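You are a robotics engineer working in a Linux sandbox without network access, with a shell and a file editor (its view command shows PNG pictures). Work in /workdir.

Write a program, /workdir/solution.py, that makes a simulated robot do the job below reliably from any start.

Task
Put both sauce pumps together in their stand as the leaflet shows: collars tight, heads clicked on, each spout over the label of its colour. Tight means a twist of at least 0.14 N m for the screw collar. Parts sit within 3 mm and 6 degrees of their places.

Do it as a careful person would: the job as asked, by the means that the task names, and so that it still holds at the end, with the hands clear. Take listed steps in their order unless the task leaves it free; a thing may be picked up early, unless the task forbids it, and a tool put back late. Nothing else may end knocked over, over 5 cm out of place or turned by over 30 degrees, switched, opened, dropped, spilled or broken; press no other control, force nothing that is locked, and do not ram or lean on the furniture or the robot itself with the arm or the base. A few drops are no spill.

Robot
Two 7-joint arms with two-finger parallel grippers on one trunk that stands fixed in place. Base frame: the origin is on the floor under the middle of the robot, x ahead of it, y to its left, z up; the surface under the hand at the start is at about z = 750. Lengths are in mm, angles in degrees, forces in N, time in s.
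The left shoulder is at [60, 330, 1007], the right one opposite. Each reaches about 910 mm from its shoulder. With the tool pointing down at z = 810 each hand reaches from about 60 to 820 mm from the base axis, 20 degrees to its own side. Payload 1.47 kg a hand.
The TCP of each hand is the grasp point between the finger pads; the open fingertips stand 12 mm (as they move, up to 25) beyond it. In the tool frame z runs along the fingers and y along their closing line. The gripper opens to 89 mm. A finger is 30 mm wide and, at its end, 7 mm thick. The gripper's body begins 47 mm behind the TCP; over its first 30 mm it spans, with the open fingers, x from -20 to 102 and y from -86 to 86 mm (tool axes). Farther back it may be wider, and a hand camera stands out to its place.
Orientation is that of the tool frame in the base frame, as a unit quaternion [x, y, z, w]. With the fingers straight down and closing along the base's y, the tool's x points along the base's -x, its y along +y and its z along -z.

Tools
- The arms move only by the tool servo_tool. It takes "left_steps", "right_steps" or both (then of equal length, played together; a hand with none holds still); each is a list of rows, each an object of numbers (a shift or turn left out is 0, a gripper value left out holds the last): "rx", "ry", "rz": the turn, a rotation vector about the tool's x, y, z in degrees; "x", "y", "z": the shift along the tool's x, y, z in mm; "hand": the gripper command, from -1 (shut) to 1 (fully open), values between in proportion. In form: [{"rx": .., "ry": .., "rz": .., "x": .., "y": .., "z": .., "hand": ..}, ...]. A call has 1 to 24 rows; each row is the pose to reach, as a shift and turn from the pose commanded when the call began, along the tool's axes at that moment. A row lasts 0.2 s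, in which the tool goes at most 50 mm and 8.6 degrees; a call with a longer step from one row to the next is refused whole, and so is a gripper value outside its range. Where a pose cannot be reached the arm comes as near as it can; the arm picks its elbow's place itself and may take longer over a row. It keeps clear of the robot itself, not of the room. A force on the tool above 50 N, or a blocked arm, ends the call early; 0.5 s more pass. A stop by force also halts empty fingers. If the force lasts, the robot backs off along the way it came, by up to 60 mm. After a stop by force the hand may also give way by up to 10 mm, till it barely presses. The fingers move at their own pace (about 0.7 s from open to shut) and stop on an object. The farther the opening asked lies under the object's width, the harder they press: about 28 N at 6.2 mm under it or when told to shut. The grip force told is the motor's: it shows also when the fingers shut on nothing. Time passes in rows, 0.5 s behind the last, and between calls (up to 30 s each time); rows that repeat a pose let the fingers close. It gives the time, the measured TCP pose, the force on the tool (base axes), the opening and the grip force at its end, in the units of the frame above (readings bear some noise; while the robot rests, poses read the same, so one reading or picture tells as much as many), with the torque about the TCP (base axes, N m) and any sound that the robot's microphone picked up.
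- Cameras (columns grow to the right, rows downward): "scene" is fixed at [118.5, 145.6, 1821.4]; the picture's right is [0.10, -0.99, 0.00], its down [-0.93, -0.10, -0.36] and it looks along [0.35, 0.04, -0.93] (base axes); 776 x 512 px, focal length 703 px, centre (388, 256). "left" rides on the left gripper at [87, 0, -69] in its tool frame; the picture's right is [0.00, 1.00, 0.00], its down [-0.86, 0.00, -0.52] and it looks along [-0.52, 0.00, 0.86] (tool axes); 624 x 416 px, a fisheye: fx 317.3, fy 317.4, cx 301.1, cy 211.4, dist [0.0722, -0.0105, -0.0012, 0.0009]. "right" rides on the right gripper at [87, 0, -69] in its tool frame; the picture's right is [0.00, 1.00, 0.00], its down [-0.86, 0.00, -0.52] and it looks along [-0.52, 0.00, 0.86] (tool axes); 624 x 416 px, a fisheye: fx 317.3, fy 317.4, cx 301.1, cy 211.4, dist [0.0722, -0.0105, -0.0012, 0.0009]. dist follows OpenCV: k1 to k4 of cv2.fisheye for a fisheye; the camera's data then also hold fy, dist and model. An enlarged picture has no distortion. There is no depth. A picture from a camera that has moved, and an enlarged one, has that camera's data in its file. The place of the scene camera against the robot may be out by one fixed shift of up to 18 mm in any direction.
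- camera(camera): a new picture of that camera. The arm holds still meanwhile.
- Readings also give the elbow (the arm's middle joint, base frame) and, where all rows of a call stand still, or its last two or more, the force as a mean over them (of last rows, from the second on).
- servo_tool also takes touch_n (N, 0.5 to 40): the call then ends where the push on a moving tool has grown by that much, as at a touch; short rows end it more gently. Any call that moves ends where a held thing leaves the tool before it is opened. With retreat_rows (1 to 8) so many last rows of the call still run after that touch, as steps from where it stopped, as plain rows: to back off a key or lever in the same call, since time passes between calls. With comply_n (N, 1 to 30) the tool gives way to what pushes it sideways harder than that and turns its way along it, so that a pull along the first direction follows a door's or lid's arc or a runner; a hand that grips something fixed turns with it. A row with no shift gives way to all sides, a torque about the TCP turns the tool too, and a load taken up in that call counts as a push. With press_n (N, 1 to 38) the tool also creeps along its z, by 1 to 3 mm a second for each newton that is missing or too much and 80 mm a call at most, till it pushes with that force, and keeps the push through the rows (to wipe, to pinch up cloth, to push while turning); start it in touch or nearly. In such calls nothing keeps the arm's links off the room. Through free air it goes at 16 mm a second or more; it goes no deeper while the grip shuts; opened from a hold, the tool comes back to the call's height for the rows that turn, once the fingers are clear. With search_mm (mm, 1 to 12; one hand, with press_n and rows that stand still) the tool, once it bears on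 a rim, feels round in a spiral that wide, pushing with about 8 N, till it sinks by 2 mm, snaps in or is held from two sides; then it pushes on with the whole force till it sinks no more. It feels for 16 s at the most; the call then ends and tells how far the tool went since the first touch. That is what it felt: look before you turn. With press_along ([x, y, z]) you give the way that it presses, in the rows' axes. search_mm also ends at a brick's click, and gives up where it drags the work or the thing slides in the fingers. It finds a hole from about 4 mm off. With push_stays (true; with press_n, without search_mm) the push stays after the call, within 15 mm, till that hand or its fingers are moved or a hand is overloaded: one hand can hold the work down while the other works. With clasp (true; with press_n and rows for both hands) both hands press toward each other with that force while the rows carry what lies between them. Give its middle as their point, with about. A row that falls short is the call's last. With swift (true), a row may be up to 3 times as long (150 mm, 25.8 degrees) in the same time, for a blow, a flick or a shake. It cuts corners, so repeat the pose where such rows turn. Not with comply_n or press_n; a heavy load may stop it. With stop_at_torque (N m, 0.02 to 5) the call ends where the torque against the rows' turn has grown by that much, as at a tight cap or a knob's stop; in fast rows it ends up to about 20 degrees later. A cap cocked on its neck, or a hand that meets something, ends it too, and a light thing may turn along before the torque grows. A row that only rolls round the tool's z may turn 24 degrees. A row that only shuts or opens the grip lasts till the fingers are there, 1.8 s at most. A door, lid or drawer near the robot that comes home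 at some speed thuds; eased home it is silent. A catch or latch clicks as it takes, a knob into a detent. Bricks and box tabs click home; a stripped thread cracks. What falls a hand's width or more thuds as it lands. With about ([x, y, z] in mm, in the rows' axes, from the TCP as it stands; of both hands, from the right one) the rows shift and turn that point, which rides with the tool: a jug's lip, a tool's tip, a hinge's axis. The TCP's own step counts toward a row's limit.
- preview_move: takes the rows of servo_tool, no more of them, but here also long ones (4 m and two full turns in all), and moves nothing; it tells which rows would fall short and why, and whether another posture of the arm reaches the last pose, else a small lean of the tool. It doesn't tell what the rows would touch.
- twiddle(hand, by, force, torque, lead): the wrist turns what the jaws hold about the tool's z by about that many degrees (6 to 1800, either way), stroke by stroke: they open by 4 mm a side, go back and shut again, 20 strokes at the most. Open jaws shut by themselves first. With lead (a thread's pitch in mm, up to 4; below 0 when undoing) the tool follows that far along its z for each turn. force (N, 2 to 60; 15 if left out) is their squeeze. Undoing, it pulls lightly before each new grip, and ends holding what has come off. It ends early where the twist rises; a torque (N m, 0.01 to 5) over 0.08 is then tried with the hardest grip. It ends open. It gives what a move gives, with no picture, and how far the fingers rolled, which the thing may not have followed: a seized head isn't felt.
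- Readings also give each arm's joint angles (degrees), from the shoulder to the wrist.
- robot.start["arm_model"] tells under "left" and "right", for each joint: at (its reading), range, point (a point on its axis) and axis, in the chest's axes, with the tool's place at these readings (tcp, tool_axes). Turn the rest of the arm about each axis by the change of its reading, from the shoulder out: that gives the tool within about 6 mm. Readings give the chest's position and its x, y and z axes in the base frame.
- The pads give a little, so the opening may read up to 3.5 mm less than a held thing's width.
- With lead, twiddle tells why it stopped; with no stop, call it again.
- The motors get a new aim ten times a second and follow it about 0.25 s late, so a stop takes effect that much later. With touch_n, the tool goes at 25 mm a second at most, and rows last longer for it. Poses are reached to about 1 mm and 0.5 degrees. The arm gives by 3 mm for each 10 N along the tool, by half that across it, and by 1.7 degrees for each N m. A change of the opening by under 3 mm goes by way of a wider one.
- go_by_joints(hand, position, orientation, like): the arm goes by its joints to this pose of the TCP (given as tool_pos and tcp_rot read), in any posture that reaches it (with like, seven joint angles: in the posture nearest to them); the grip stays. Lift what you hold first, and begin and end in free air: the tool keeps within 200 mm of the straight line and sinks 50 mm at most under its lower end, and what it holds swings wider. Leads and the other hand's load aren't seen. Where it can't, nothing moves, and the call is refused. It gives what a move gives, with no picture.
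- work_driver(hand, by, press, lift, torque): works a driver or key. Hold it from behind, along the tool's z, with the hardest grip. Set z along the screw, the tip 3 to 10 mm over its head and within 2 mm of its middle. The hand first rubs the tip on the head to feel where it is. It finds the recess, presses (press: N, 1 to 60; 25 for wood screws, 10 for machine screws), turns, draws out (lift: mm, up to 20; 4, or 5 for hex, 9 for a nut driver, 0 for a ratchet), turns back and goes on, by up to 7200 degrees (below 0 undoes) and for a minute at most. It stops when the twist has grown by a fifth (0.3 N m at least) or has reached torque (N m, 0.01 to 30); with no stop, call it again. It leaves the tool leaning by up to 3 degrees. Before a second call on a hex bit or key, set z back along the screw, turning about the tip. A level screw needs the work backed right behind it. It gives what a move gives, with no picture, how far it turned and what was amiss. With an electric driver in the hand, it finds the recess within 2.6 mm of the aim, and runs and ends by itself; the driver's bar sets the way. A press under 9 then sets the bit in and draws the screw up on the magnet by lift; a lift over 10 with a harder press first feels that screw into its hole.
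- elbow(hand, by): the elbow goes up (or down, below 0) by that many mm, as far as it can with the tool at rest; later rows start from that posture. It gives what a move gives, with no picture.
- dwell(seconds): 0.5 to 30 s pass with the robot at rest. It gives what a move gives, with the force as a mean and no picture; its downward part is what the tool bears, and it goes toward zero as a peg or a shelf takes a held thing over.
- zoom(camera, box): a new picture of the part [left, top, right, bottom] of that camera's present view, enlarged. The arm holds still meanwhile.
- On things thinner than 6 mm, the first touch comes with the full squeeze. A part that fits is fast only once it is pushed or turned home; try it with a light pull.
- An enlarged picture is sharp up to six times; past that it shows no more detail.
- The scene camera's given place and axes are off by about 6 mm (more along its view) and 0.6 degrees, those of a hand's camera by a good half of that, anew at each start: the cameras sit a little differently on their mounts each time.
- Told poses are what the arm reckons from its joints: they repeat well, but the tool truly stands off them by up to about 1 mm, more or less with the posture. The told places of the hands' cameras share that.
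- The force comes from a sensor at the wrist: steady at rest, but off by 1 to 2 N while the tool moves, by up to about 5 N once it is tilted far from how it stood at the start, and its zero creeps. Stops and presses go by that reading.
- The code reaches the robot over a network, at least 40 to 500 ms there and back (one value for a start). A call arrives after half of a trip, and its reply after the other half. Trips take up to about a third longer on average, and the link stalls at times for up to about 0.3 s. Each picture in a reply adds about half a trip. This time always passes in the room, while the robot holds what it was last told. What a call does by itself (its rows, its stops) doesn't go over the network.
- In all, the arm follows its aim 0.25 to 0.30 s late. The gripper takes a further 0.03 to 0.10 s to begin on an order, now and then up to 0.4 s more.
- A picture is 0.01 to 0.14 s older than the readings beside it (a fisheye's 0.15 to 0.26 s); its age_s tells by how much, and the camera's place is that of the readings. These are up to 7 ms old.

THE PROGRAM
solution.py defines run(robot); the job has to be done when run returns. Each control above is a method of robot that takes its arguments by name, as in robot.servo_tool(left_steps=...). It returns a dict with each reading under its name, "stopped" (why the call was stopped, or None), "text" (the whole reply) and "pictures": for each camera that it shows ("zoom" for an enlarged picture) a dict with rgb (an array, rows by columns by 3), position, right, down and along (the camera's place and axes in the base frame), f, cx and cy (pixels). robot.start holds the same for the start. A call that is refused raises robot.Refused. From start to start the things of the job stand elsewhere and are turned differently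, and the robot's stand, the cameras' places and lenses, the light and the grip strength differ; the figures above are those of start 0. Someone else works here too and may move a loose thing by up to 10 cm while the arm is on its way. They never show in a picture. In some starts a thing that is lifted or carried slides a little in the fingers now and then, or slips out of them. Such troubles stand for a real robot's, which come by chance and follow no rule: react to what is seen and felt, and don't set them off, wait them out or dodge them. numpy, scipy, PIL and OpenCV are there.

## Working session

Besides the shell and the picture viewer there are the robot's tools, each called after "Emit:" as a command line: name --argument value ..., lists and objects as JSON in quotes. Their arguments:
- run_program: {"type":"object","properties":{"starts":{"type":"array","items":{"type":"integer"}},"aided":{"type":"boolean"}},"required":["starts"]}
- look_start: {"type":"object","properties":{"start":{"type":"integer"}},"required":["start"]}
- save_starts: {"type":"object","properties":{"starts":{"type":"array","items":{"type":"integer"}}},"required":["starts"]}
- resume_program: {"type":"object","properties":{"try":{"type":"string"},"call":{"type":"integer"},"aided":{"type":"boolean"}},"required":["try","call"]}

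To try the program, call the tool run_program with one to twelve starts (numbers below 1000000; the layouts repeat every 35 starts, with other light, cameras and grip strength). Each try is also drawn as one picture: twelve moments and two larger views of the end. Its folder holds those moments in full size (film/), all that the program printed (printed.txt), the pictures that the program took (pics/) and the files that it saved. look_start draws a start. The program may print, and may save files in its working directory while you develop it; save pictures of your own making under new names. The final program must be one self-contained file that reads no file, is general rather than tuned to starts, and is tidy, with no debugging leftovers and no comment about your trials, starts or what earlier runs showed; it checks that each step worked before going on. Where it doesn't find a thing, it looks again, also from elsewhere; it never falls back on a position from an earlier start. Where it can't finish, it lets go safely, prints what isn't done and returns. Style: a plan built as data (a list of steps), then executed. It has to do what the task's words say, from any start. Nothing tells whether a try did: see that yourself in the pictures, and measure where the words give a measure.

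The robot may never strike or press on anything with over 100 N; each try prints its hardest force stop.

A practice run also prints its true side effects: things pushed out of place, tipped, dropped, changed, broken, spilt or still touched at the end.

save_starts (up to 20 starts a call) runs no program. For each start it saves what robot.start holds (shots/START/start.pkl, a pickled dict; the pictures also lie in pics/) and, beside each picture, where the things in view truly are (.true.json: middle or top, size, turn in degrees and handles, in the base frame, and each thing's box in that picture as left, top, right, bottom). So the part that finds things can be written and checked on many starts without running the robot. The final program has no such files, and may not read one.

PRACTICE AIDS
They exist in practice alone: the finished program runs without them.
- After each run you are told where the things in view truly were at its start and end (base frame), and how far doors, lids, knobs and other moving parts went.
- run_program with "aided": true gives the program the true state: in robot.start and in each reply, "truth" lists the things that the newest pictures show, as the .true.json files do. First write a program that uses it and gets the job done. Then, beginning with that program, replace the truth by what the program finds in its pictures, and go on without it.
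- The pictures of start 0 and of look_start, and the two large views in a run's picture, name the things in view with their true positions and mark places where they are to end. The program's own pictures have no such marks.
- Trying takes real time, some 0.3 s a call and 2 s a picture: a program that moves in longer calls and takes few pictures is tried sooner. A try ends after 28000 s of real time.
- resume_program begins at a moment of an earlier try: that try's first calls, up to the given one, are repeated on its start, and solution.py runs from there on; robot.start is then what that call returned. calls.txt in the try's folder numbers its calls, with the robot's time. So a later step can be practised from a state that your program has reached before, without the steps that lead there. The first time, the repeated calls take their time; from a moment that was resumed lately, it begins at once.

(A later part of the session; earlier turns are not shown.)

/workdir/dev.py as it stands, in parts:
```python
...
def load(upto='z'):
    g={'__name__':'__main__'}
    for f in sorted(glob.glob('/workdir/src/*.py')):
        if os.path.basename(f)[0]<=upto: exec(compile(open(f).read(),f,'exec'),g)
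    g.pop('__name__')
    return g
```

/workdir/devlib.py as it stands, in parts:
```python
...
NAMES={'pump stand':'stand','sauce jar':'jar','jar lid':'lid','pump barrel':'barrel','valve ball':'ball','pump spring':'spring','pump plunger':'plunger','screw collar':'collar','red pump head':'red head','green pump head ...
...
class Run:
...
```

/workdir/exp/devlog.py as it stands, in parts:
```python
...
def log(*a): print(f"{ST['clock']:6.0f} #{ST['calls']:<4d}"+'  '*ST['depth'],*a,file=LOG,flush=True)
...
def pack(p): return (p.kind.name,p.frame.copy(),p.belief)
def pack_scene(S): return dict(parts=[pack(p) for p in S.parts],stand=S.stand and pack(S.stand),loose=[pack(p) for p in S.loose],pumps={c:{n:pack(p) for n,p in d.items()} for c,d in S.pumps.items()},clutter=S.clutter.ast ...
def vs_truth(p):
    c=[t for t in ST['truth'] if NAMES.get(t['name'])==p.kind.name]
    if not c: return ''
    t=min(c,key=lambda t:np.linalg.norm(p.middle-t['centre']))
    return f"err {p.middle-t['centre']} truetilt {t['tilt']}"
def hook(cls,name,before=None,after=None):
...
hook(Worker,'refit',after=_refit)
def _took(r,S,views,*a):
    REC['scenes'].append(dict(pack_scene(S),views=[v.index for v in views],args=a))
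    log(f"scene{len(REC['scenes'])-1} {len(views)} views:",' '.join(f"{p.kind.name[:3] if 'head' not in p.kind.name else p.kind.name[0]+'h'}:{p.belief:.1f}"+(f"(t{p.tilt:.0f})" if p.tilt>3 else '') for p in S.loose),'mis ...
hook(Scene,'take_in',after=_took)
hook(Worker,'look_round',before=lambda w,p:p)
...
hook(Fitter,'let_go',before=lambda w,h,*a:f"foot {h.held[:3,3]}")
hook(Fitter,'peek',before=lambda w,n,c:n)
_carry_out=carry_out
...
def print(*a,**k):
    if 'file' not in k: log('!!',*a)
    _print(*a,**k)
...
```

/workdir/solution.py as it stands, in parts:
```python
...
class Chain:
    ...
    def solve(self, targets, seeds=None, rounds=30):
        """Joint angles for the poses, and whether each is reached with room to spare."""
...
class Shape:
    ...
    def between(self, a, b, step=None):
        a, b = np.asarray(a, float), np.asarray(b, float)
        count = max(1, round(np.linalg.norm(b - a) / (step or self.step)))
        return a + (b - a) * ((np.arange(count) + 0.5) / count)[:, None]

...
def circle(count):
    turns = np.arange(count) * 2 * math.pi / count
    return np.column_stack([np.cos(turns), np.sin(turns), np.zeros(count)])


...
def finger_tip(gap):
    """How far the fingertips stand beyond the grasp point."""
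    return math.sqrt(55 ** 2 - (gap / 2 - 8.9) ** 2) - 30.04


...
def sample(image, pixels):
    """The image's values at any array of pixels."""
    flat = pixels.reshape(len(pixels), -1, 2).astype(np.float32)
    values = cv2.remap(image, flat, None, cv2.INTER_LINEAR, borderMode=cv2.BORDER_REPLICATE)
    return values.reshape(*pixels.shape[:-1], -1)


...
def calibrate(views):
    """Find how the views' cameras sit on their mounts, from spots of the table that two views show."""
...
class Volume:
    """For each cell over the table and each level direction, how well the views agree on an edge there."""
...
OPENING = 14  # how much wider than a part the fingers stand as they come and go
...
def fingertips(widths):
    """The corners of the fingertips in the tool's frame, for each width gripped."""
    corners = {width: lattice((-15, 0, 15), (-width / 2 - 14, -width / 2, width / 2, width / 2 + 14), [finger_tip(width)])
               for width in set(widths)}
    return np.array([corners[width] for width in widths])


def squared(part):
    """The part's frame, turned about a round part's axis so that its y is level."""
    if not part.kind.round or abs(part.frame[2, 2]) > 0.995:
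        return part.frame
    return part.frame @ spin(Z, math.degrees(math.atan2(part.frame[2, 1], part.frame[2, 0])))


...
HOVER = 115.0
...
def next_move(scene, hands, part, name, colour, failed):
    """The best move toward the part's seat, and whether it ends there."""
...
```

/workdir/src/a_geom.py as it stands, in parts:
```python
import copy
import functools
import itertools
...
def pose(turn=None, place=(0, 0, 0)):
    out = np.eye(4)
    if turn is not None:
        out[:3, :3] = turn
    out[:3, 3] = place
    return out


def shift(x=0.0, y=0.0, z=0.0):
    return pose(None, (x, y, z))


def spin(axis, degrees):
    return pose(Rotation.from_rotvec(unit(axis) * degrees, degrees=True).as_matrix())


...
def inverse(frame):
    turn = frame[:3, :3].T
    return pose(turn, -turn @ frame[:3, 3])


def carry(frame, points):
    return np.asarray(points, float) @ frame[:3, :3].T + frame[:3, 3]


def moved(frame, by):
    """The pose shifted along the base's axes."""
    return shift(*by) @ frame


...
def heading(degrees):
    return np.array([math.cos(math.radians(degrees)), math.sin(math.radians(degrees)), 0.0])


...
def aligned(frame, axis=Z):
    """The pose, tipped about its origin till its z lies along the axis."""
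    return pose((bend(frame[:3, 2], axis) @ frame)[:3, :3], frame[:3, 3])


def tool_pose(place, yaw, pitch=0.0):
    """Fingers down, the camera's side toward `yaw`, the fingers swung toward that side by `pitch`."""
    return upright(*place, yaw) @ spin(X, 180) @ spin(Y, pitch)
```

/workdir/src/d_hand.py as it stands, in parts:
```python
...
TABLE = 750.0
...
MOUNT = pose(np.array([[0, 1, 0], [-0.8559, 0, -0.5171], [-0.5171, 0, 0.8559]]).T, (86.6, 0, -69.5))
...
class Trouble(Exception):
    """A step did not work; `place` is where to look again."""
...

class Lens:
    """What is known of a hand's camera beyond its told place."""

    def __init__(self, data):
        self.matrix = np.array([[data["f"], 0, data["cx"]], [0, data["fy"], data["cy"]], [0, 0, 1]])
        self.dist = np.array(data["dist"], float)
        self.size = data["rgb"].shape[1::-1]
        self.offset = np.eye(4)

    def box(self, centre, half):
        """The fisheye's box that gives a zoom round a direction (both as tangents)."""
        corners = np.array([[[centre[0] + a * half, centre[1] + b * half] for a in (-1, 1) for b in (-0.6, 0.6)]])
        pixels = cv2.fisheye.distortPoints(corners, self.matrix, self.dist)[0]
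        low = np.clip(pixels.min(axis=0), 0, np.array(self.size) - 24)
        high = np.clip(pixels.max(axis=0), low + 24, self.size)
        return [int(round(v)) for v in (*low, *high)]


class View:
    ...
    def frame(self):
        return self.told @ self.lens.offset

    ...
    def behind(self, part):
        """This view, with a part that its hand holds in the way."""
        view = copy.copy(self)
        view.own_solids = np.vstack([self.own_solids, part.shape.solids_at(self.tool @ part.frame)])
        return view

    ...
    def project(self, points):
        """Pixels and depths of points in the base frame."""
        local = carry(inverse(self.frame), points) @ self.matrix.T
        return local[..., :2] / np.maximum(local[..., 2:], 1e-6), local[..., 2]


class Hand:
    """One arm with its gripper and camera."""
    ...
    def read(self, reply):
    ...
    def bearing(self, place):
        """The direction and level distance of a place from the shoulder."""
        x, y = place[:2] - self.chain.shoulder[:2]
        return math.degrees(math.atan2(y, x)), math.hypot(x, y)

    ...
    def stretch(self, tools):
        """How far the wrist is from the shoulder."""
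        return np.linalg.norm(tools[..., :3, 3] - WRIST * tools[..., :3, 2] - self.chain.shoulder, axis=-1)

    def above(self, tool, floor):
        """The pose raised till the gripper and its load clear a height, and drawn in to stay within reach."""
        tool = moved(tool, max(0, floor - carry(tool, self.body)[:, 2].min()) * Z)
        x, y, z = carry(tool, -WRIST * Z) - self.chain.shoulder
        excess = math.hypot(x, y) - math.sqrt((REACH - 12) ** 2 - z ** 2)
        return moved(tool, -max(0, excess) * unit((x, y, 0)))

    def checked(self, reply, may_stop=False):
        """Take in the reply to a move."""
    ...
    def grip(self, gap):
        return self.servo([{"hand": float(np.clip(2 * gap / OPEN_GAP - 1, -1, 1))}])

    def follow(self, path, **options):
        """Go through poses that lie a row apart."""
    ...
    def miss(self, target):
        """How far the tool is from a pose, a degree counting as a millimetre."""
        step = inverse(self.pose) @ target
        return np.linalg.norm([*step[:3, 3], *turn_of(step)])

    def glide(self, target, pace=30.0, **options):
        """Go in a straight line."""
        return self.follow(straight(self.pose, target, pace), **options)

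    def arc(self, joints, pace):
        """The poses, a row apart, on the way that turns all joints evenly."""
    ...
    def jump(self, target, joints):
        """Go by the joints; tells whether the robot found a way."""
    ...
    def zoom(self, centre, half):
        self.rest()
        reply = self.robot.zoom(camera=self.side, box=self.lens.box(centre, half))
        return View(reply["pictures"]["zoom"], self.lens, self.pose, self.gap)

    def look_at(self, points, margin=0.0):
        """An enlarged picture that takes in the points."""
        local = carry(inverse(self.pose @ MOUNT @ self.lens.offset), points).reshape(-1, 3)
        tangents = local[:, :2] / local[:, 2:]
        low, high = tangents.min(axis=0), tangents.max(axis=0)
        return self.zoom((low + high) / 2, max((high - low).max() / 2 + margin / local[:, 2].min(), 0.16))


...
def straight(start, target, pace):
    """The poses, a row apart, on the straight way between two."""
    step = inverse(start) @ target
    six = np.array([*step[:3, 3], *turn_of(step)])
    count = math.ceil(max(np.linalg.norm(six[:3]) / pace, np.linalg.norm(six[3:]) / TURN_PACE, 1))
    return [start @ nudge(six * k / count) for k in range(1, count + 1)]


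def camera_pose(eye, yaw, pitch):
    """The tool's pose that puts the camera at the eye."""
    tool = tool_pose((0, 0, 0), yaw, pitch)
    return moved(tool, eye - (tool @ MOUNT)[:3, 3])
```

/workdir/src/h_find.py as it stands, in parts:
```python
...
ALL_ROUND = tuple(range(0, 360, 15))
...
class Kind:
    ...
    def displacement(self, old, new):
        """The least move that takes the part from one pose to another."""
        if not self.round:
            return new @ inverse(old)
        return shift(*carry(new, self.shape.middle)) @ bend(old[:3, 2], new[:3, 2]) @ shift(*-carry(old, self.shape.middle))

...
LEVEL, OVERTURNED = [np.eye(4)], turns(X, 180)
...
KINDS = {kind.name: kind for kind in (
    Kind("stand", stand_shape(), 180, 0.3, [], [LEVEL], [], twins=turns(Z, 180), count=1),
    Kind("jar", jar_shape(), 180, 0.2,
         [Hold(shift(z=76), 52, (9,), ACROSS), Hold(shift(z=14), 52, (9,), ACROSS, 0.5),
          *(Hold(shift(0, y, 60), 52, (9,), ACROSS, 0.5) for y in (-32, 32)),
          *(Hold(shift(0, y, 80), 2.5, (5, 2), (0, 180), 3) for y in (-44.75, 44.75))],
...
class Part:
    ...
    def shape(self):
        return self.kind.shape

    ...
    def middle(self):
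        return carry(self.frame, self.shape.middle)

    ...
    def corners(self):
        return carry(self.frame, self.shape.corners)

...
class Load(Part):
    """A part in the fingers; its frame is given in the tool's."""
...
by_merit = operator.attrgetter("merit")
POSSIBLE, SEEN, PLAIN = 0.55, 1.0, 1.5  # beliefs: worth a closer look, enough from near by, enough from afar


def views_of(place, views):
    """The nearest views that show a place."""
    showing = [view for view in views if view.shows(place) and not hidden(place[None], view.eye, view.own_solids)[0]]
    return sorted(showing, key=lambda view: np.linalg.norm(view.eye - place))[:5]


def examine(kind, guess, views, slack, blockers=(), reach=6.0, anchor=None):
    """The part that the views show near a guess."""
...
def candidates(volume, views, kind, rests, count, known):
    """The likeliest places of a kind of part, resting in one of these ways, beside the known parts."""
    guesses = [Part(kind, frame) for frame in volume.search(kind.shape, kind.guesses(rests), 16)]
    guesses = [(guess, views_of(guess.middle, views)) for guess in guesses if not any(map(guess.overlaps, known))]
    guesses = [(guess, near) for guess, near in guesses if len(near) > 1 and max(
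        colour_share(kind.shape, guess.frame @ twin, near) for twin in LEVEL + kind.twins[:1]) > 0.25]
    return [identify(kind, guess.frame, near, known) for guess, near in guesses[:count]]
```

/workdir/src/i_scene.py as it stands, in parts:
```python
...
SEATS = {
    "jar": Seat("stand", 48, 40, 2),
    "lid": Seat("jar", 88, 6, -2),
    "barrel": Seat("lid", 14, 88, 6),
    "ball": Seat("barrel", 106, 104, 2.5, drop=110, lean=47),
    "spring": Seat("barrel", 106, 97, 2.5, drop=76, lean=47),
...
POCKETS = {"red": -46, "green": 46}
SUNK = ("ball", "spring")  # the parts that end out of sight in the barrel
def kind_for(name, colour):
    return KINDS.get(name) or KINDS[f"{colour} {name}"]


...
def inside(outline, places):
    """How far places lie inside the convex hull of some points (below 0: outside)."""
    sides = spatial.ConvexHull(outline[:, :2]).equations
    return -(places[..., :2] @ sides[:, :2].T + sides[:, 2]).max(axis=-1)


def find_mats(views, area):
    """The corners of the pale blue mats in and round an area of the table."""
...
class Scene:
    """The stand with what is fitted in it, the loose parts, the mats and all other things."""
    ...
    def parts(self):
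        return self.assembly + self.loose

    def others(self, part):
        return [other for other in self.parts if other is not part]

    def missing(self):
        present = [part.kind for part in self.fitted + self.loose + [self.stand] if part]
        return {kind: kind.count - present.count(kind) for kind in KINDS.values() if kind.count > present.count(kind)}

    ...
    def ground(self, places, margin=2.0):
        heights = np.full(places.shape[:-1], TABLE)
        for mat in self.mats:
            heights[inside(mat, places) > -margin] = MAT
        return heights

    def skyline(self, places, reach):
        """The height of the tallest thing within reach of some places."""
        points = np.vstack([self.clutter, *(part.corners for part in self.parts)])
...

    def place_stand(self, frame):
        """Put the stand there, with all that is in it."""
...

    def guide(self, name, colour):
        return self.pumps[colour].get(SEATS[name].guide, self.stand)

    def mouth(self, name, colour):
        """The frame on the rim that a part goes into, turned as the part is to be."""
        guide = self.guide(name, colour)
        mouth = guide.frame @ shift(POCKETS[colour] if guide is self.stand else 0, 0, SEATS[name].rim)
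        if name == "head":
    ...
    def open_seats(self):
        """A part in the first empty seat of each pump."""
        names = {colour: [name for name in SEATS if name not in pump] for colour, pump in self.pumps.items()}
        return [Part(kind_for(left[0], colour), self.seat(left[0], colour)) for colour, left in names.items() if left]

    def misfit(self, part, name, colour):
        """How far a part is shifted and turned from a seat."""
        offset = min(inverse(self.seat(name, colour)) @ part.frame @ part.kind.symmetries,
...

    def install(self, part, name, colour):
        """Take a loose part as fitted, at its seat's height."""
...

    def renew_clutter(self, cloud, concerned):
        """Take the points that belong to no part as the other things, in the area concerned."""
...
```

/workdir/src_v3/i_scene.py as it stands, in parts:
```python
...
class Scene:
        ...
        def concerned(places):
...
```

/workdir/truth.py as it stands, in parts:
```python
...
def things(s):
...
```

```bash
cd /workdir && cat > src/k_skills.py <<'EOF'


# ---------------------------------------------------------------- moving about and looking

def anywhere(places):
    return np.ones(places.shape[:-1], bool)


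class Worker:
    """The robot with what it knows of the scene."""

    def __init__(self, robot):
        self.robot, self.scene = robot, Scene()
        self.hands = [Hand(robot, "left"), Hand(robot, "right")]
        self.chance = np.random.default_rng(1)

    def travel(self, hand, target):
        """Bring the tool to a pose over the top of everything, with the other arm out of the way."""
        for other in self.hands:
            if other is not hand and not other.parked:
                self.park(other)
        self.cross(hand, target)

    def cross(self, hand, target):
        hand.parked = False
        joints = hand.chain.solve(target)[0][0]
        floor = self.scene.skyline(hand.arc(joints, 30)[:, :3, 3], 130) + (25 if hand.load else 60)
        start, end = hand.above(hand.pose, floor), hand.above(target, floor)
        if hand.miss(start) > 3:
            hand.glide(start)
        joints = hand.chain.solve(end, joints)[0][0]
        if hand.load or not hand.jump(end, joints):
            hand.follow([hand.above(tool, floor) for tool in hand.arc(joints, 30)])
        if hand.miss(target) > 3:
            hand.glide(target)
        if hand.miss(target) > 15:
            raise Trouble(f"the {hand.side} arm fell short of its aim")

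    def park(self, hand):
        side = 55 * hand.outward
        self.cross(hand, tool_pose(hand.chain.shoulder + 330 * heading(side) + 110 * Z, side - 90 * hand.outward))
        hand.parked = True

    def take_post(self, hand, tools):
        """Go to the first of some poses that the arm reaches well, to look from there; tells whether there is one."""
        reached = hand.chain.solve(np.array(tools))[1]
        reached &= [hand.bearing(carry(tool, -330 * Z))[1] > 230 for tool in tools]
        if reached.any():
            tool = tools[reached.argmax()]
            self.travel(hand, hand.above(tool, self.scene.skyline(tool[None, :3, 3], 130) + 30))
            if hand.gap > 5:
                hand.grip(0)
        return reached.any()

    def hands_for(self, place):
        """The hands, the handier one for a place first."""
        return sorted(self.hands, key=lambda hand: max(520, hand.bearing(place)[1]) + 100 * hand.parked)

    def view_from(self, eyes):
        """Wide pictures downward from near these places."""
        views, nearest = [], [min(self.hands, key=lambda hand: hand.bearing(eye)[1]) for eye in eyes]
        for hand in sorted(self.hands, key=lambda hand: hand.parked):
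            waiting = [eye for eye, other in zip(eyes, nearest) if other is hand]
            while waiting:
                eye = waiting.pop(np.linalg.norm(np.array(waiting) - hand.pose[:3, 3], axis=1).argmin())
                side, way = 1 if len(views) // 2 % 2 else -1, hand.bearing(eye)[0]
                tools = [camera_pose(eye - back * heading(way), way + side * turn, pitch) for back in (0, 50, 100)
                         for turn, pitch in ((60, 25), (90, 20), (120, 15), (40, 25), (20, 30), (0, 40))]
                if self.take_post(hand, tools):
                    views.append(hand.zoom((0, -0.2), 0.8))
        return views

    def close_ups(self, points):
        """Enlarged pictures of some points, from either side."""
        views, centre = [], points.mean(axis=0)
        hand = self.hands_for(centre)[0]
        for side in (-1, 1):
            tools = [tool_pose((0, 0, 0), hand.bearing(centre)[0] + side * turn, pitch)
                     for turn, pitch in ((70, 0), (110, 0), (140, -10), (40, 15), (150, -20), (15, 35))]
            if self.take_post(hand, [moved(tool, centre - carry(tool @ MOUNT, (0, -30, 290))) for tool in tools]):
                views.append(hand.look_at(points, 15))
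        return views

    def survey(self):
        """Look over the whole table: first near the robot, then round the parts found, then beyond them."""
        grid = np.array([(320 + 165 * i, 190 * (j + i % 2 / 2), 0) for i in range(-2, 5) for j in range(-5, 7)])
        grid += self.chance.uniform(-22, 22, grid.shape) * (1, 1, 0)
        distance = np.min([np.linalg.norm((grid - hand.chain.shoulder)[:, :2], axis=1) for hand in self.hands], axis=0)
        scene, views, unseen = self.scene, [], (distance > 240) & (distance < 900)
        area = scene.area
        for margin, height in ((0, 1130), (100, 1130), (230, 1190))[area is not None:]:
            if area is None:
                wanted = (grid[:, 0] > 250) & (distance < 470 + margin) & (np.abs(grid[:, 1] - 50) < 600)
            else:
                wanted = inside(area, grid) > -margin
            views += self.view_from(grid[wanted & unseen] + height * Z)
            unseen &= ~wanted
            if scene.area is None and margin <= 100:
                calibrate(views)
                scene.stand, scene.loose = None, []
            self.take_in(views, rough=margin == 0)
            if scene.area is None and len(scene.parts) > 2:
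                area = np.vstack([part.corners[:, :2] for part in scene.parts])
            if margin and not scene.missing():
                break
        if not scene.stand:
            raise Trouble("the stand was not found")
        if scene.area is None:
            scene.area, scene.mats = area, find_mats(views, area)

    def look_round(self, place):
        """Look again at all that lies near a place."""
        first = self.chance.uniform(0, 72)
        views = self.view_from([place * (1, 1, 0) + 115 * heading(first + 72 * k) + 1090 * Z for k in range(5)])
        if len(views) > 2:
            self.take_in(views, lambda places: np.linalg.norm(places[..., :2] - place[:2], axis=-1) < 190)

    def take_in(self, views, concerned=anywhere, rough=False):
        """Bring the scene up to date from wide pictures, and look closer at what they leave in doubt."""
        scene, eyes = self.scene, np.array([view.eye[:2] for view in views])
        volume = Volume(views, eyes.min(axis=0) - 200, eyes.max(axis=0) + 200)
        cloud = volume.cloud()
        scene.renew_clutter(cloud, concerned)
        self.find_stand(volume, views, concerned)
        hints = []
        for part in [part for part in scene.loose if concerned(part.middle) and len(views_of(part.middle, views)) > 2]:
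            scene.loose.remove(part)
            seen = identify(part.kind, part.frame, views_of(part.middle, views), scene.parts)
            unmoved = seen.belief > 0.8 and np.linalg.norm(seen.middle - part.middle) < 4 and abs(seen.tilt - part.tilt) < 15
            (scene.loose if unmoved else hints).append(seen)
        hints += [examine(part.kind, part.frame, views_of(part.middle, views), (2, 2, 3, 2, 2, 3), scene.parts)
                  for part in scene.open_seats() if part.kind in scene.missing() and part.kind.name not in SUNK]
        for ways in ("likely",) if rough else ("likely", "unlikely"):
            for kind, count in scene.missing().items():
                for rests in getattr(kind, ways) * (kind is not KINDS["stand"]):
                    hints += candidates(volume, views, kind, rests, count + 2, scene.parts)
            self.accept(hints, SEEN if rough else PLAIN if scene.area is None else np.inf)
            hints = []
        scene.renew_clutter(cloud, concerned)

    def find_stand(self, volume, views, concerned):
        scene, kind, seen = self.scene, KINDS["stand"], []
        if scene.stand:
            near = views_of(scene.stand.middle, views)
            if len(near) < 3 or not concerned(scene.stand.middle):
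                return
            seen = [identify(kind, scene.stand.frame, near, scene.fitted)]
        if not seen or seen[0].belief < SEEN:
            seen += candidates(volume, views, kind, LEVEL, 3, [])
        best = max(seen, key=by_merit, default=None)
        if best and best.belief >= SEEN:
            scene.place_stand(best.frame)

    def accept(self, hints, plain):
        """Take the best of some possible parts into the scene, as far as their kinds are missing."""
        scene, refuted = self.scene, []
        for part in sorted(hints, key=by_merit, reverse=True):
            alike = [other for other in refuted if other.kind is part.kind]
            possible = part.belief >= POSSIBLE and part.corners[:, 2].min() > TABLE - 6
            if not possible or part.kind not in scene.missing() or any(map(part.overlaps, scene.parts + alike)):
                continue
            if part.belief >= plain:
                scene.loose.append(part)
            elif plain > SEEN and len(alike) < 2:
                seen = identify(part.kind, part.frame, self.close_ups(part.corners), scene.parts)
                scene.loose.append(seen) if seen.belief >= NEAR else refuted.append(part)

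    def refit(self, part, views, slack, anchor=None, blockers=None):
        """The part as the views show it: near where it is thought to be, or else farther off."""
        blockers = self.scene.others(part) if blockers is None else blockers
        near = examine(part.kind, part.frame, views, slack, blockers, 4, anchor)
        rivals = [examine(part.kind, part.frame, views, 2.5 * np.array(slack), blockers, 10, anchor)]
        rivals += [examine(part.kind, near.frame @ twin, views, slack, blockers, 4, anchor) for twin in part.kind.twins[:2]]
        return max([near] + rivals, key=lambda seen: seen.belief * (1.1 if seen is near else 1))

    def track(self, part, views):
        """Correct a loose part's pose; gives the move by which it was out."""
        seen = self.refit(part, views, (1.5, 1.5, 1.5, 2, 2, 2))
        if seen.belief < NEAR:
            self.scene.loose.remove(part)
            raise Trouble(f"the {part.kind.name} is not where it was thought to be", part.middle)
        move, part.frame = part.kind.displacement(part.frame, seen.frame), seen.frame
        return move

    def track_load(self, hand, view):
        """Correct the load's pose in the fingers."""
        anchor = hand.pose @ shift(z=finger_tip(hand.gap) - 6)
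        seen = self.refit(Part(hand.load.kind, hand.held), [view], (1.5, 0.4, 1.2, 1, 3, 2), anchor, ())
        if seen.belief < SEEN:
            raise Trouble(f"the {seen.kind.name} does not lie in the fingers as it should")
        hand.load.frame = inverse(hand.pose) @ seen.frame

    def track_fitted(self, part, views):
        """Correct the pose of the stand or of a part in it, and take the rest along; gives the part's move."""
        scene, top = self.scene, part.shape.corners[:, 2].max()
        if part.kind.name == "plunger":
            part.frame = next(scene.seat("plunger", colour) for colour, pump in scene.pumps.items() if part in pump.values())
            seen = self.refit(part, views, (0.4, 0.4, 0.6, 1.5, 1.5, 1), aligned(part.frame) @ shift(z=6))
        else:
            seen = self.refit(part, views, (1.5, 1.5, 0.6, 0.3, 0.3, 1), aligned(part.frame) @ shift(z=top))
        if seen.belief < SEEN:
            raise Trouble(f"the {part.kind.name} is not where it was thought to be", scene.stand.middle)
        move = part.kind.displacement(part.frame, seen.frame)
        if part is scene.stand:
            scene.place_stand(seen.frame)
            return move
        if part.kind.name != "plunger":
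            scene.place_stand(moved(scene.stand.frame, (seen.frame - part.frame)[:3, 3] * (1, 1, 0)))
        part.frame = seen.frame
        return move


# ---------------------------------------------------------------- handling the parts

TOUCH = 4.0
FEELING = [(0, 0, 0), (1.2, 0, 0), (-1.2, 0, 0), (0, 1.1, 2), (0, -1.1, -2), (2.4, 0, -3), (-2.4, 0, 3)]
MOST_GRASPS = 6
TWIST = 0.25  # N m
THREAD = 7.0  # how far a collar sinks till it is tight


def tool_for(hand, frame):
    """The tool's pose that brings the load to a pose."""
    nominal = frame @ hand.load.grasp
    return hand.load.kind.displacement(nominal @ hand.load.frame, frame) @ nominal


def lowest_tip(hand, tool):
    return carry(tool, fingertips([hand.load.width])[0])[:, 2].min()


class Fitter(Worker):
    """The robot's skills with the pumps' parts."""

    def __init__(self, robot):
        super().__init__(robot)
        self.failed = []  # grasps that did not work

    def close_in(self, hand, part, tool, width, track):
        """Come in round a part with open fingers, looking on the way."""
        views = []
        self.travel(hand, hand.above(tool @ shift(z=-HOVER), TABLE + 125))
        hand.grip(width + OPENING + 8)
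        for back in (HOVER, 40):
            aim = hand.above(tool @ shift(z=-back), TABLE)
            if views and hand.glide(aim, 10, touch_n=TOUCH)["stopped"]:
                raise Trouble(f"something is in the way of the {part.kind.name}", part.middle)
            views.append(hand.look_at(part.corners, 12))
            tool = track(part, views) @ tool
        soles = carry(tool, fingertips([width])[0])
        tool = moved(tool, np.clip(1.2 - (soles[:, 2] - self.scene.ground(soles)).min(), 0, 2) * Z)
        hand.grip(width + OPENING)
        hand.follow(straight(hand.pose, tool @ shift(z=-30), 5) + straight(tool @ shift(z=-30), tool, 4), touch_n=TOUCH)
        if hand.miss(tool) > 4:
            raise Trouble(f"the fingers did not get round the {part.kind.name}", part.middle)
        return tool

    def pinch(self, hand, part, width):
        hand.grip(0)
        if not -4.5 < hand.gap - width < 3.5:
            raise Trouble(f"the fingers did not close well on the {part.kind.name}", part.middle)

    def draw_back(self, hand, width):
        """Open the fingers and take them away."""
        hand.grip(width + OPENING)
        hand.glide(hand.above(hand.pose @ shift(z=-70), TABLE), 15)

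    def pick(self, move):
        hand, part = move.hand, move.part
        grasp = inverse(squared(part)) @ move.tool
        self.failed.append(move.tool)
        tool = self.close_in(hand, part, move.tool, move.width, self.track)
        self.pinch(hand, part, move.width)
        self.scene.loose.remove(part)
        self.failed.pop()
        centred = shift(y=-(inverse(hand.pose) @ tool)[1, 3]) @ inverse(hand.pose) @ part.frame
        hand.load = Load(part.kind, centred, grasp=grasp, width=move.width, origin=squared(part))
        hand.glide(moved(hand.pose, 25 * Z), 8)

    def let_go(self, hand):
        """Give up the load; gives the part, where it was let go."""
        part, width, hand.load = Part(hand.load.kind, hand.held), hand.load.width, None
        self.scene.loose.append(part)
        self.draw_back(hand, width)
        return part

    def set_down(self, hand, frame):
        """Set the load down on the table."""
        self.travel(hand, tool_for(hand, moved(frame, 25 * Z)))
        view = hand.look_at(carry(hand.held, hand.load.shape.corners), 10)
        with contextlib.suppress(Trouble):
            self.track_load(hand, view)
        hand.glide(tool_for(hand, moved(frame, 8 * Z)), 5, touch_n=TOUCH)
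        hand.glide(tool_for(hand, moved(frame, -6 * Z)), 1.5, touch_n=3)
        part = self.let_go(hand)
        if 3 < part.tilt < 45:
            part.frame = shift(*frame[:2, 3], self.scene.ground(frame[None, :3, 3])[0]) @ aligned(pose(frame[:3, :3]))
        return part

    def line_up(self, hand, name, colour, tool_at, entry):
        """Bring the load over its seat, and see how both truly stand."""
        scene, views, guides = self.scene, [], self.scene.guides(name, colour)
        self.travel(hand, hand.above(tool_at(entry - 45), scene.skyline(guides[0].middle[None], 120) + 20))
        for depth in (None, entry - 9):
            if depth and hand.glide(tool_at(depth), 10, touch_n=TOUCH)["stopped"]:
                raise Trouble(f"something is in the way of the {name}", scene.stand.middle)
            rim = carry(scene.mouth(name, colour), hand.load.shape.corners * (1, 1, 0))
            view = hand.look_at(np.vstack([carry(hand.held, hand.load.shape.corners), rim]), 14)
            views.append(view.behind(hand.load))
            self.track_load(hand, view)
            for guide in guides:
                self.track_fitted(guide, views)

    def insert(self, hand, name, colour, target):
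        """Take the load to its seat and let it go there."""
        scene, seat = self.scene, SEATS[name]
        variant = inverse(scene.seat(name, colour)) @ target
        stem = scene.pumps[colour]["plunger"] if name == "collar" else None
        entry = SEATS["plunger"].depth - SEATS["head"].rim if stem else 0

        def tool_at(depth, trial=(0, 0, 0)):
            mouth = scene.mouth(name, colour)
            aside = trial[0] * np.cross(hand.pose[:3, 1], -Z) + trial[1] * hand.pose[:3, 1]
            if stem:
                aside += (scene.mouth("head", colour) - mouth)[:3, 3] * np.clip((-depth - 4) / 10, 0, 1)
            return tool_for(hand, moved(mouth @ shift(z=-depth) @ spin(Z, trial[2]) @ variant, aside * (1, 1, 0)))

        def depth_now():
            return -(inverse(scene.mouth(name, colour)) @ hand.held @ inverse(variant))[2, 3]

        for _ in range(2):
            self.line_up(hand, name, colour, tool_at, entry)
            room = lowest_tip(hand, tool_at(0)) - scene.mouth(name, colour)[2, 3] - seat.tips
            if room < seat.depth - seat.drop - 5:
                raise Trouble(f"the {name} sits too deep in the fingers")
            last = room if seat.drop and room < seat.depth + 3 else seat.depth + 3
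            enough, start = min(last, seat.depth) - 3, min(entry, last) - 4
            for trial in FEELING:
                hand.glide(tool_at(start, trial), 5)
                depths = [start]
                while depths[-1] < last:
                    slow = depths[-1] < entry + 8 or depths[-1] > last - 12 or stem
                    depths.append(min(last, depths[-1] + (2 if slow else 5)))
                hand.follow([tool_at(depth, trial) for depth in depths], touch_n=TOUCH)
                if (name == "head" and depth_now() > 2.5 and self.click(hand)) or depth_now() >= enough:
                    return self.let_go(hand)
                start = max(depth_now() - 3, entry - 4) if name != "head" else -4
            if depth_now() >= 20:
                return self.let_go(hand)
        raise Trouble(f"the {name} did not go in")

    def click(self, hand):
        """Press the head in the fingers down on its stem; tells whether it was heard to click."""
        down = -self.scene.stand.frame[:3, 2]
        reply = hand.glide(moved(hand.pose, 30 * down), 1.5, touch_n=20)
        hand.glide(moved(hand.pose, -2 * down))
        return any(sound in reply["text"] for sound in ("snap", "click"))

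    def bore_is_blue(self, colour):
        """Look straight down a barrel: its wall mirrors the ball, unless the spring is in between."""
        scene = self.scene
        eye = carry(scene.mouth("ball", colour), 165 * Z)
        for hand in self.hands_for(eye):
            ways = (60, 20), (-60, 20), (100, 15), (-100, 15), (30, 25), (0, 25), (0, 35)
            if self.take_post(hand, [camera_pose(eye, hand.bearing(eye)[0] + turn, pitch) for turn, pitch in ways]):
                view = hand.look_at(carry(scene.mouth("ball", colour), 20 * circle(8)))
                self.track_fitted(scene.pumps[colour]["barrel"], [view])
                rings = carry(scene.mouth("ball", colour), np.array([7.8 * circle(48), 12.3 * circle(48)]))
                wall, rim = np.log(np.median(sample(view.rgb, view.project(rings)[0]), axis=1) + 5)
                return (wall - rim) @ (-1, 0, 1) > 0.45
        raise Trouble("the barrel cannot be looked into")

    def is_seated(self, name, colour):
        """Whether a part is in this seat; one that is not accounted for may have gone down the barrel."""
        scene, kind = self.scene, kind_for(name, colour)
        if name in scene.pumps[colour]:
            return True
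        if name in SUNK and kind in scene.missing() and self.bore_is_blue(colour) == (name == "ball"):
            scene.loose.append(Part(kind, scene.seat(name, colour)))
        for part in (part for part in scene.loose if part.kind is kind):
            if (np.abs(scene.misfit(part, name, colour)) <= SEATS[name].tolerance).all():
                scene.install(part, name, colour)
                return True
        return False

    def fit_part(self, name, colour):
        """Find a part and put it in its seat, taking it anew on the way where that is needed."""
        scene, kind = self.scene, kind_for(name, colour)
        for _ in range(MOST_GRASPS):
            if self.is_seated(name, colour):
                return
            options = [next_move(scene, self.hands, part, name, colour, self.failed)
                       for part in scene.loose if part.kind is kind]
            options = [option for option in options if option[0]]
            if not options:
                raise Lost(f"no {kind.name} is in sight that can be taken")
            move, final = min(options, key=lambda option: option[0].cost)
            self.pick(move)
            part = self.insert(move.hand, name, colour, move.target) if final else self.set_down(move.hand, move.target)
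            if final and name in SUNK:
                scene.loose.remove(part)
            elif final and name == "head":
                scene.install(part, name, colour)
            else:
                part.frame = scene.seat(name, colour) if final and name == "plunger" else part.frame
                self.track(part, [move.hand.look_at(part.corners, 12)])
        raise Trouble(f"the {name} would not stay in its seat")

    def reach_round(self, part, height, width, yaws):
        """Put the fingers of the handier hand round a fitted part from straight above; gives that hand."""
        centre = aligned(part.frame, self.scene.stand.frame[:3, 2])
        tools = np.array([centre @ tool_pose((0, 0, height + finger_tip(width)), yaw) for yaw in yaws])
        options = []
        for hand in self.hands:
            joints, reached = hand.chain.solve(tools)
            options += [(hand.stretch(tool) / 10 + abs(q[6]), hand, tool) for q, tool in zip(joints[reached], tools[reached])]
        if not options:
            raise Trouble(f"the {part.kind.name} is out of reach")
        _, hand, tool = min(options, key=lambda option: option[0])
        tool = self.close_in(hand, part, tool, width, self.track_fitted)
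        hand.glide(aligned(tool, -centre[:3, 2]))
        return hand

    def tighten(self, colour):
        """Screw a collar down till it is tight; one that binds on the way is undone, to be put on anew."""
        self.fit_part("collar", colour)
        scene, collar = self.scene, self.scene.pumps[colour]["collar"]
        hand, rolled = self.reach_round(collar, 4, 37.2, ALL_ROUND), 0.0
        for _ in range(3):
            reply = hand.checked(self.robot.twiddle(hand=hand.side, by=720, force=20, torque=TWIST, lead=2), True)
            rolled += reply["fingers rolled"]
            if reply["stopped"]:
                break
        sunk = min(rolled / 180, THREAD + scene.misfit(collar, "collar", colour)[2])
        collar.frame = collar.frame @ shift(z=-sunk)
        self.draw_back(hand, 37.2)
        views = [hand.look_at(collar.corners, 16)]
        for part in (scene.pumps[colour]["barrel"], collar):
            self.track_fitted(part, views)
        low = scene.misfit(collar, "collar", colour)[2] < 2 - THREAD
        if low and "torque" in (reply["stopped"] or ""):
            return
        if not low:
            hand = self.reach_round(collar, 4, 37.2, ALL_ROUND)
            hand.checked(self.robot.twiddle(hand=hand.side, by=-min(rolled + 180, 1260), force=40, lead=-2), True)
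            self.draw_back(hand, 37.2)
            collar.frame = scene.seat("collar", colour)
        raise Trouble("the collar did not go down tight")

    def aim_spout(self, colour):
        """See where a spout points, and turn the head till it is over its label."""
        scene, head = self.scene, self.scene.pumps[colour]["head"]
        for _ in range(4):
            views = self.close_ups(np.vstack([scene.stand.corners, head.corners]))
            for part in (scene.stand, scene.pumps[colour]["collar"], head):
                self.track_fitted(part, views)
            error = scene.misfit(head, "head", colour)[5]
            if abs(error) < 2.5:
                return
            hand = self.reach_round(head, 11, 32.9, (0, 180))
            self.pinch(hand, head, 32.9)
            error = scene.misfit(head, "head", colour)[5]
            hand.glide(hand.pose @ spin(Z, error))
            head.frame = head.frame @ spin(Z, -error)
            self.draw_back(hand, 32.9)
        raise Trouble("the spout would not stay over its label")
EOF
cat > src/l_main.py <<'EOF'


# ---------------------------------------------------------------- the plan

@dataclass(frozen=True)
class Step:
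    words: str
    skill: object
    arguments: tuple = ()


def make_plan():
    """The leaflet's steps in their order, each done for both pumps."""
    plan = [Step("find the stand and the parts", Fitter.survey)]
    for name, colour in itertools.product(SEATS, POCKETS):
        plan.append(Step(f"fit the {name} of the {colour} pump", Fitter.fit_part, (name, colour)))
        if name == "collar":
            plan.append(Step(f"tighten the collar of the {colour} pump", Fitter.tighten, (colour,)))
    return plan + [Step(f"see that the {colour} spout is over its label", Fitter.aim_spout, (colour,)) for colour in POCKETS]


ATTEMPTS, SEARCHES = 8, 3


def free_hands(fitter):
    """Put back what is held, and draw the open fingers away."""
    for hand in (hand for hand in fitter.hands if not hand.parked):
        if hand.load:
            fitter.set_down(hand, hand.load.origin)
        elif hand.pose[2, 3] < TABLE + 230:
            fitter.draw_back(hand, hand.gap)


def carry_out(fitter, step):
    """Do a step, looking again after each trouble; tells whether it is done."""
    troubles, places = [], []
    while len(troubles) < ATTEMPTS and sum(isinstance(trouble, Lost) for trouble in troubles) <= SEARCHES:
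        try:
            if troubles:
                free_hands(fitter)
            while places:
                fitter.look_round(places.pop())
            if troubles and isinstance(troubles[-1], Lost):
                fitter.survey()
            step.skill(fitter, *step.arguments)
            return True
        except (Trouble, fitter.robot.Refused) as trouble:
            print(f"While trying to {step.words}: {trouble}.")
            troubles.append(trouble)
            if getattr(trouble, "place", None) is not None:
                places.append(trouble.place)
    return False


def run(robot):
    fitter, plan = Fitter(robot), make_plan()
    while plan and carry_out(fitter, plan[0]):
        plan.pop(0)
    with contextlib.suppress(Trouble, robot.Refused):
        free_hands(fitter)
        for hand in sorted(fitter.hands, key=lambda hand: hand.parked):
            fitter.park(hand)
    print("Not done: " + "; ".join(step.words for step in plan) if plan else "Both pumps are put together.")
EOF
python3 - <<'EOF'
def sub(f,a,b,n=1):
    s=open(f).read(); assert s.count(a)>=1,(f,a); open(f,'w').write(s.replace(a,b) if n==0 else s.replace(a,b,n))
sub('src/a_geom.py','import copy\n','import contextlib\nimport copy\n')
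sub('src/d_hand.py','''class Lens:''','''class Lost(Trouble):
    """A part has to be searched for all over the table."""


class Lens:''')
sub('src/h_find.py','''POSSIBLE, SEEN, PLAIN = 0.55, 1.0, 1.5  # beliefs: worth a closer look, enough from near by, enough from afar
''','''POSSIBLE = 0.55  # the belief from which a find is worth a closer look
SEEN = 1.0  # enough for a part that is known to be there
NEAR = 1.2  # enough for a loose part, seen from near by
PLAIN = 1.5  # enough for a loose part, seen from afar
''')
sub('src/i_scene.py','''    def guide(self, name, colour):
        return self.pumps[colour].get(SEATS[name].guide, self.stand)

    def mouth(self, name, colour):
        """The frame on the rim that a part goes into, turned as the part is to be."""
        guide = self.guide(name, colour)
''','''    def guides(self, name, colour):
        """The parts that show where a part has to go."""
        names = {"collar": ("barrel", "plunger"), "head": ("collar", "plunger")}.get(name, [SEATS[name].guide])
        return [self.pumps[colour].get(guide, self.stand) for guide in names]

    def mouth(self, name, colour):
        """The frame on the rim that a part goes into, turned as the part is to be."""
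        guide = self.pumps[colour].get(SEATS[name].guide, self.stand)
''')
sub('src/i_scene.py','''        names = {colour: [name for name in SEATS if name not in pump] for colour, pump in self.pumps.items()}
        return [Part(kind_for(left[0], colour), self.seat(left[0], colour)) for colour, left in names.items() if left]
''','''        names = {colour: [name for name in SEATS if name not in pump] for colour, pump in self.pumps.items()}
        return [Part(kind_for(left[0], colour), self.seat(left[0], colour))
                for colour, left in names.items() if left and self.stand]
''')
# dev logging
f='exp/devlog.py'
sub(f,"def _took(r,S,views,*a):\n    REC['scenes'].append(dict(pack_scene(S),views=[v.index for v in views],args=a))","def _took(r,w,views,*a,**k):\n    S=w.scene; REC['scenes'].append(dict(pack_scene(S),views=[v.index for v in views]))")
sub(f,"hook(Scene,'take_in',after=_took)","""hook(Worker,'take_in',after=_took)
_identify=identify
def identify(kind,guess,views,blockers=()):
    r=_identify(kind,guess,views,blockers)
    if views and not REC['views'][views[-1].index]['wide']:
        REC['fits'].append(dict(guess=(kind.name,guess,0),result=pack(r),views=[v.index for v in views],slack=None,anchor=None,held=False,blockers=[pack(p) for p in blockers],behind=[False]*len(views)))
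        log(f"fit{len(REC['fits'])-1} v{views[-1].index} closer {kind.name} b={r.belief:.2f} at {r.middle} tilt {r.tilt:.0f}",vs_truth(r))
    return r""")
sub(f,"hook(Fitter,'peek',before=lambda w,n,c:n)","""hook(Fitter,'bore_is_blue',before=lambda w,c:c,after=lambda r,w,c:log('blue',r))
hook(Scene,'install',before=lambda S,p,n,c:f"{n} {c} misfit {S.misfit(p,n,c)}")
_fit_part=Fitter.fit_part
def fit_part(w,n,c):
    if n=='ball' and c=='red' and not ST.get('neg'): ST['neg']=1; w.bore_is_blue(c)
    _fit_part(w,n,c)
Fitter.fit_part=fit_part
hook(Fitter,'aim_spout',after=lambda r,w,c:log('spout',c,w.scene.misfit(w.scene.pumps[c]['head'],'head',c),'collar',w.scene.misfit(w.scene.pumps[c]['collar'],'collar',c)))""")
EOF
python3 build.py l exp/devlog.py && python3 -m pyflakes solution.py 2>/dev/null | head; cat > t_take.py <<'EOF'
from devlib import *
class W(Worker):
    def __init__(s): s.scene=Scene()
    def close_ups(s,pts): print('   closer',pts.mean(0)); return []
for run in sys.argv[1:]:
    R=Run(run.split(':')[0]); sc=R.R['scenes'][int(run.split(':')[1])]; V=[R.view(i) for i in sc['views']]
    T=[dict(t,name=NAMES[t['name']]) for t in things(int(R.name.split('start')[1])%35) if t['name'] in NAMES]
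    w=W(); t0=time.time(); w.take_in(V)
    def d(p):
        c=[np.linalg.norm(p.middle-t['centre']) for t in T if t['name']==p.kind.name]; return f"{p.kind.name[:5]}:{p.belief:.1f}(t{p.tilt:.0f}){'' if c and min(c)<8 else '?'}"
    print(run,f'{time.time()-t0:.0f}s',' '.join(map(d,w.scene.parts)),{k.name:n for k,n in w.scene.missing().items()})
EOF
python3 t_take.py 017_start3:1 017_start4:1 017_start5:1
```

```text
2172 lines
   closer [ 394.88 -122.49  787.66]
   closer [ 412.43 -226.75  804.22]
   closer [ 457.74 -216.61  787.61]
   closer [239.18 447.44 776.13]
   closer [ 482.56 -114.94  783.32]
   closer [ 426.04 -227.22  802.55]
   closer [ 483.19 -298.98  783.37]
   closer [384.94 327.11 811.99]
017_start3:1 37s stand:1.0(t0) jar:2.7(t0) lid:2.5(t2) red h:2.5(t0) ball:2.5(t0) green:2.4(t2)? jar:2.7(t7) lid:2.1(t3) ball:2.0(t0) colla:1.9(t2) colla:1.8(t0) sprin:1.6(t0) sprin:1.5(t1) barre:1.5(t0) {'barrel': 1, 'plunger': 2}
   closer [388.27 158.76 796.85]
   closer [422.13   1.57 788.74]
   closer [558.69 -91.38 784.95]
   closer [750.08 442.56 766.88]
   closer [422.32   1.7  788.52]
   closer [385.75 150.19 798.97]
   closer [839.23 441.21 792.38]
   closer [313.93 510.98 792.79]
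017_start4:1 39s stand:1.0(t0) jar:2.6(t0) jar:2.6(t0) green:2.3(t1)? lid:2.2(t0) red h:2.2(t2) ball:2.2(t0) colla:2.0(t0) ball:1.9(t0) barre:1.7(t0) colla:1.7(t0) plung:1.6(t0) plung:1.5(t0) lid:1.6(t5) {'barrel': 1, 'spring': 2}
017_start5:1 24s stand:1.0(t0) red h:2.9(t1) jar:2.8(t0) green:2.9(t5)? sprin:2.5(t0) ball:2.4(t0) ball:2.3(t0) barre:2.3(t0) jar:2.3(t0) colla:2.2(t1) colla:2.1(t1) barre:2.0(t0) plung:1.9(t0) lid:2.2(t8) lid:2.1(t8) sprin:1.8(t1) plung:1.7(t0) {}
```

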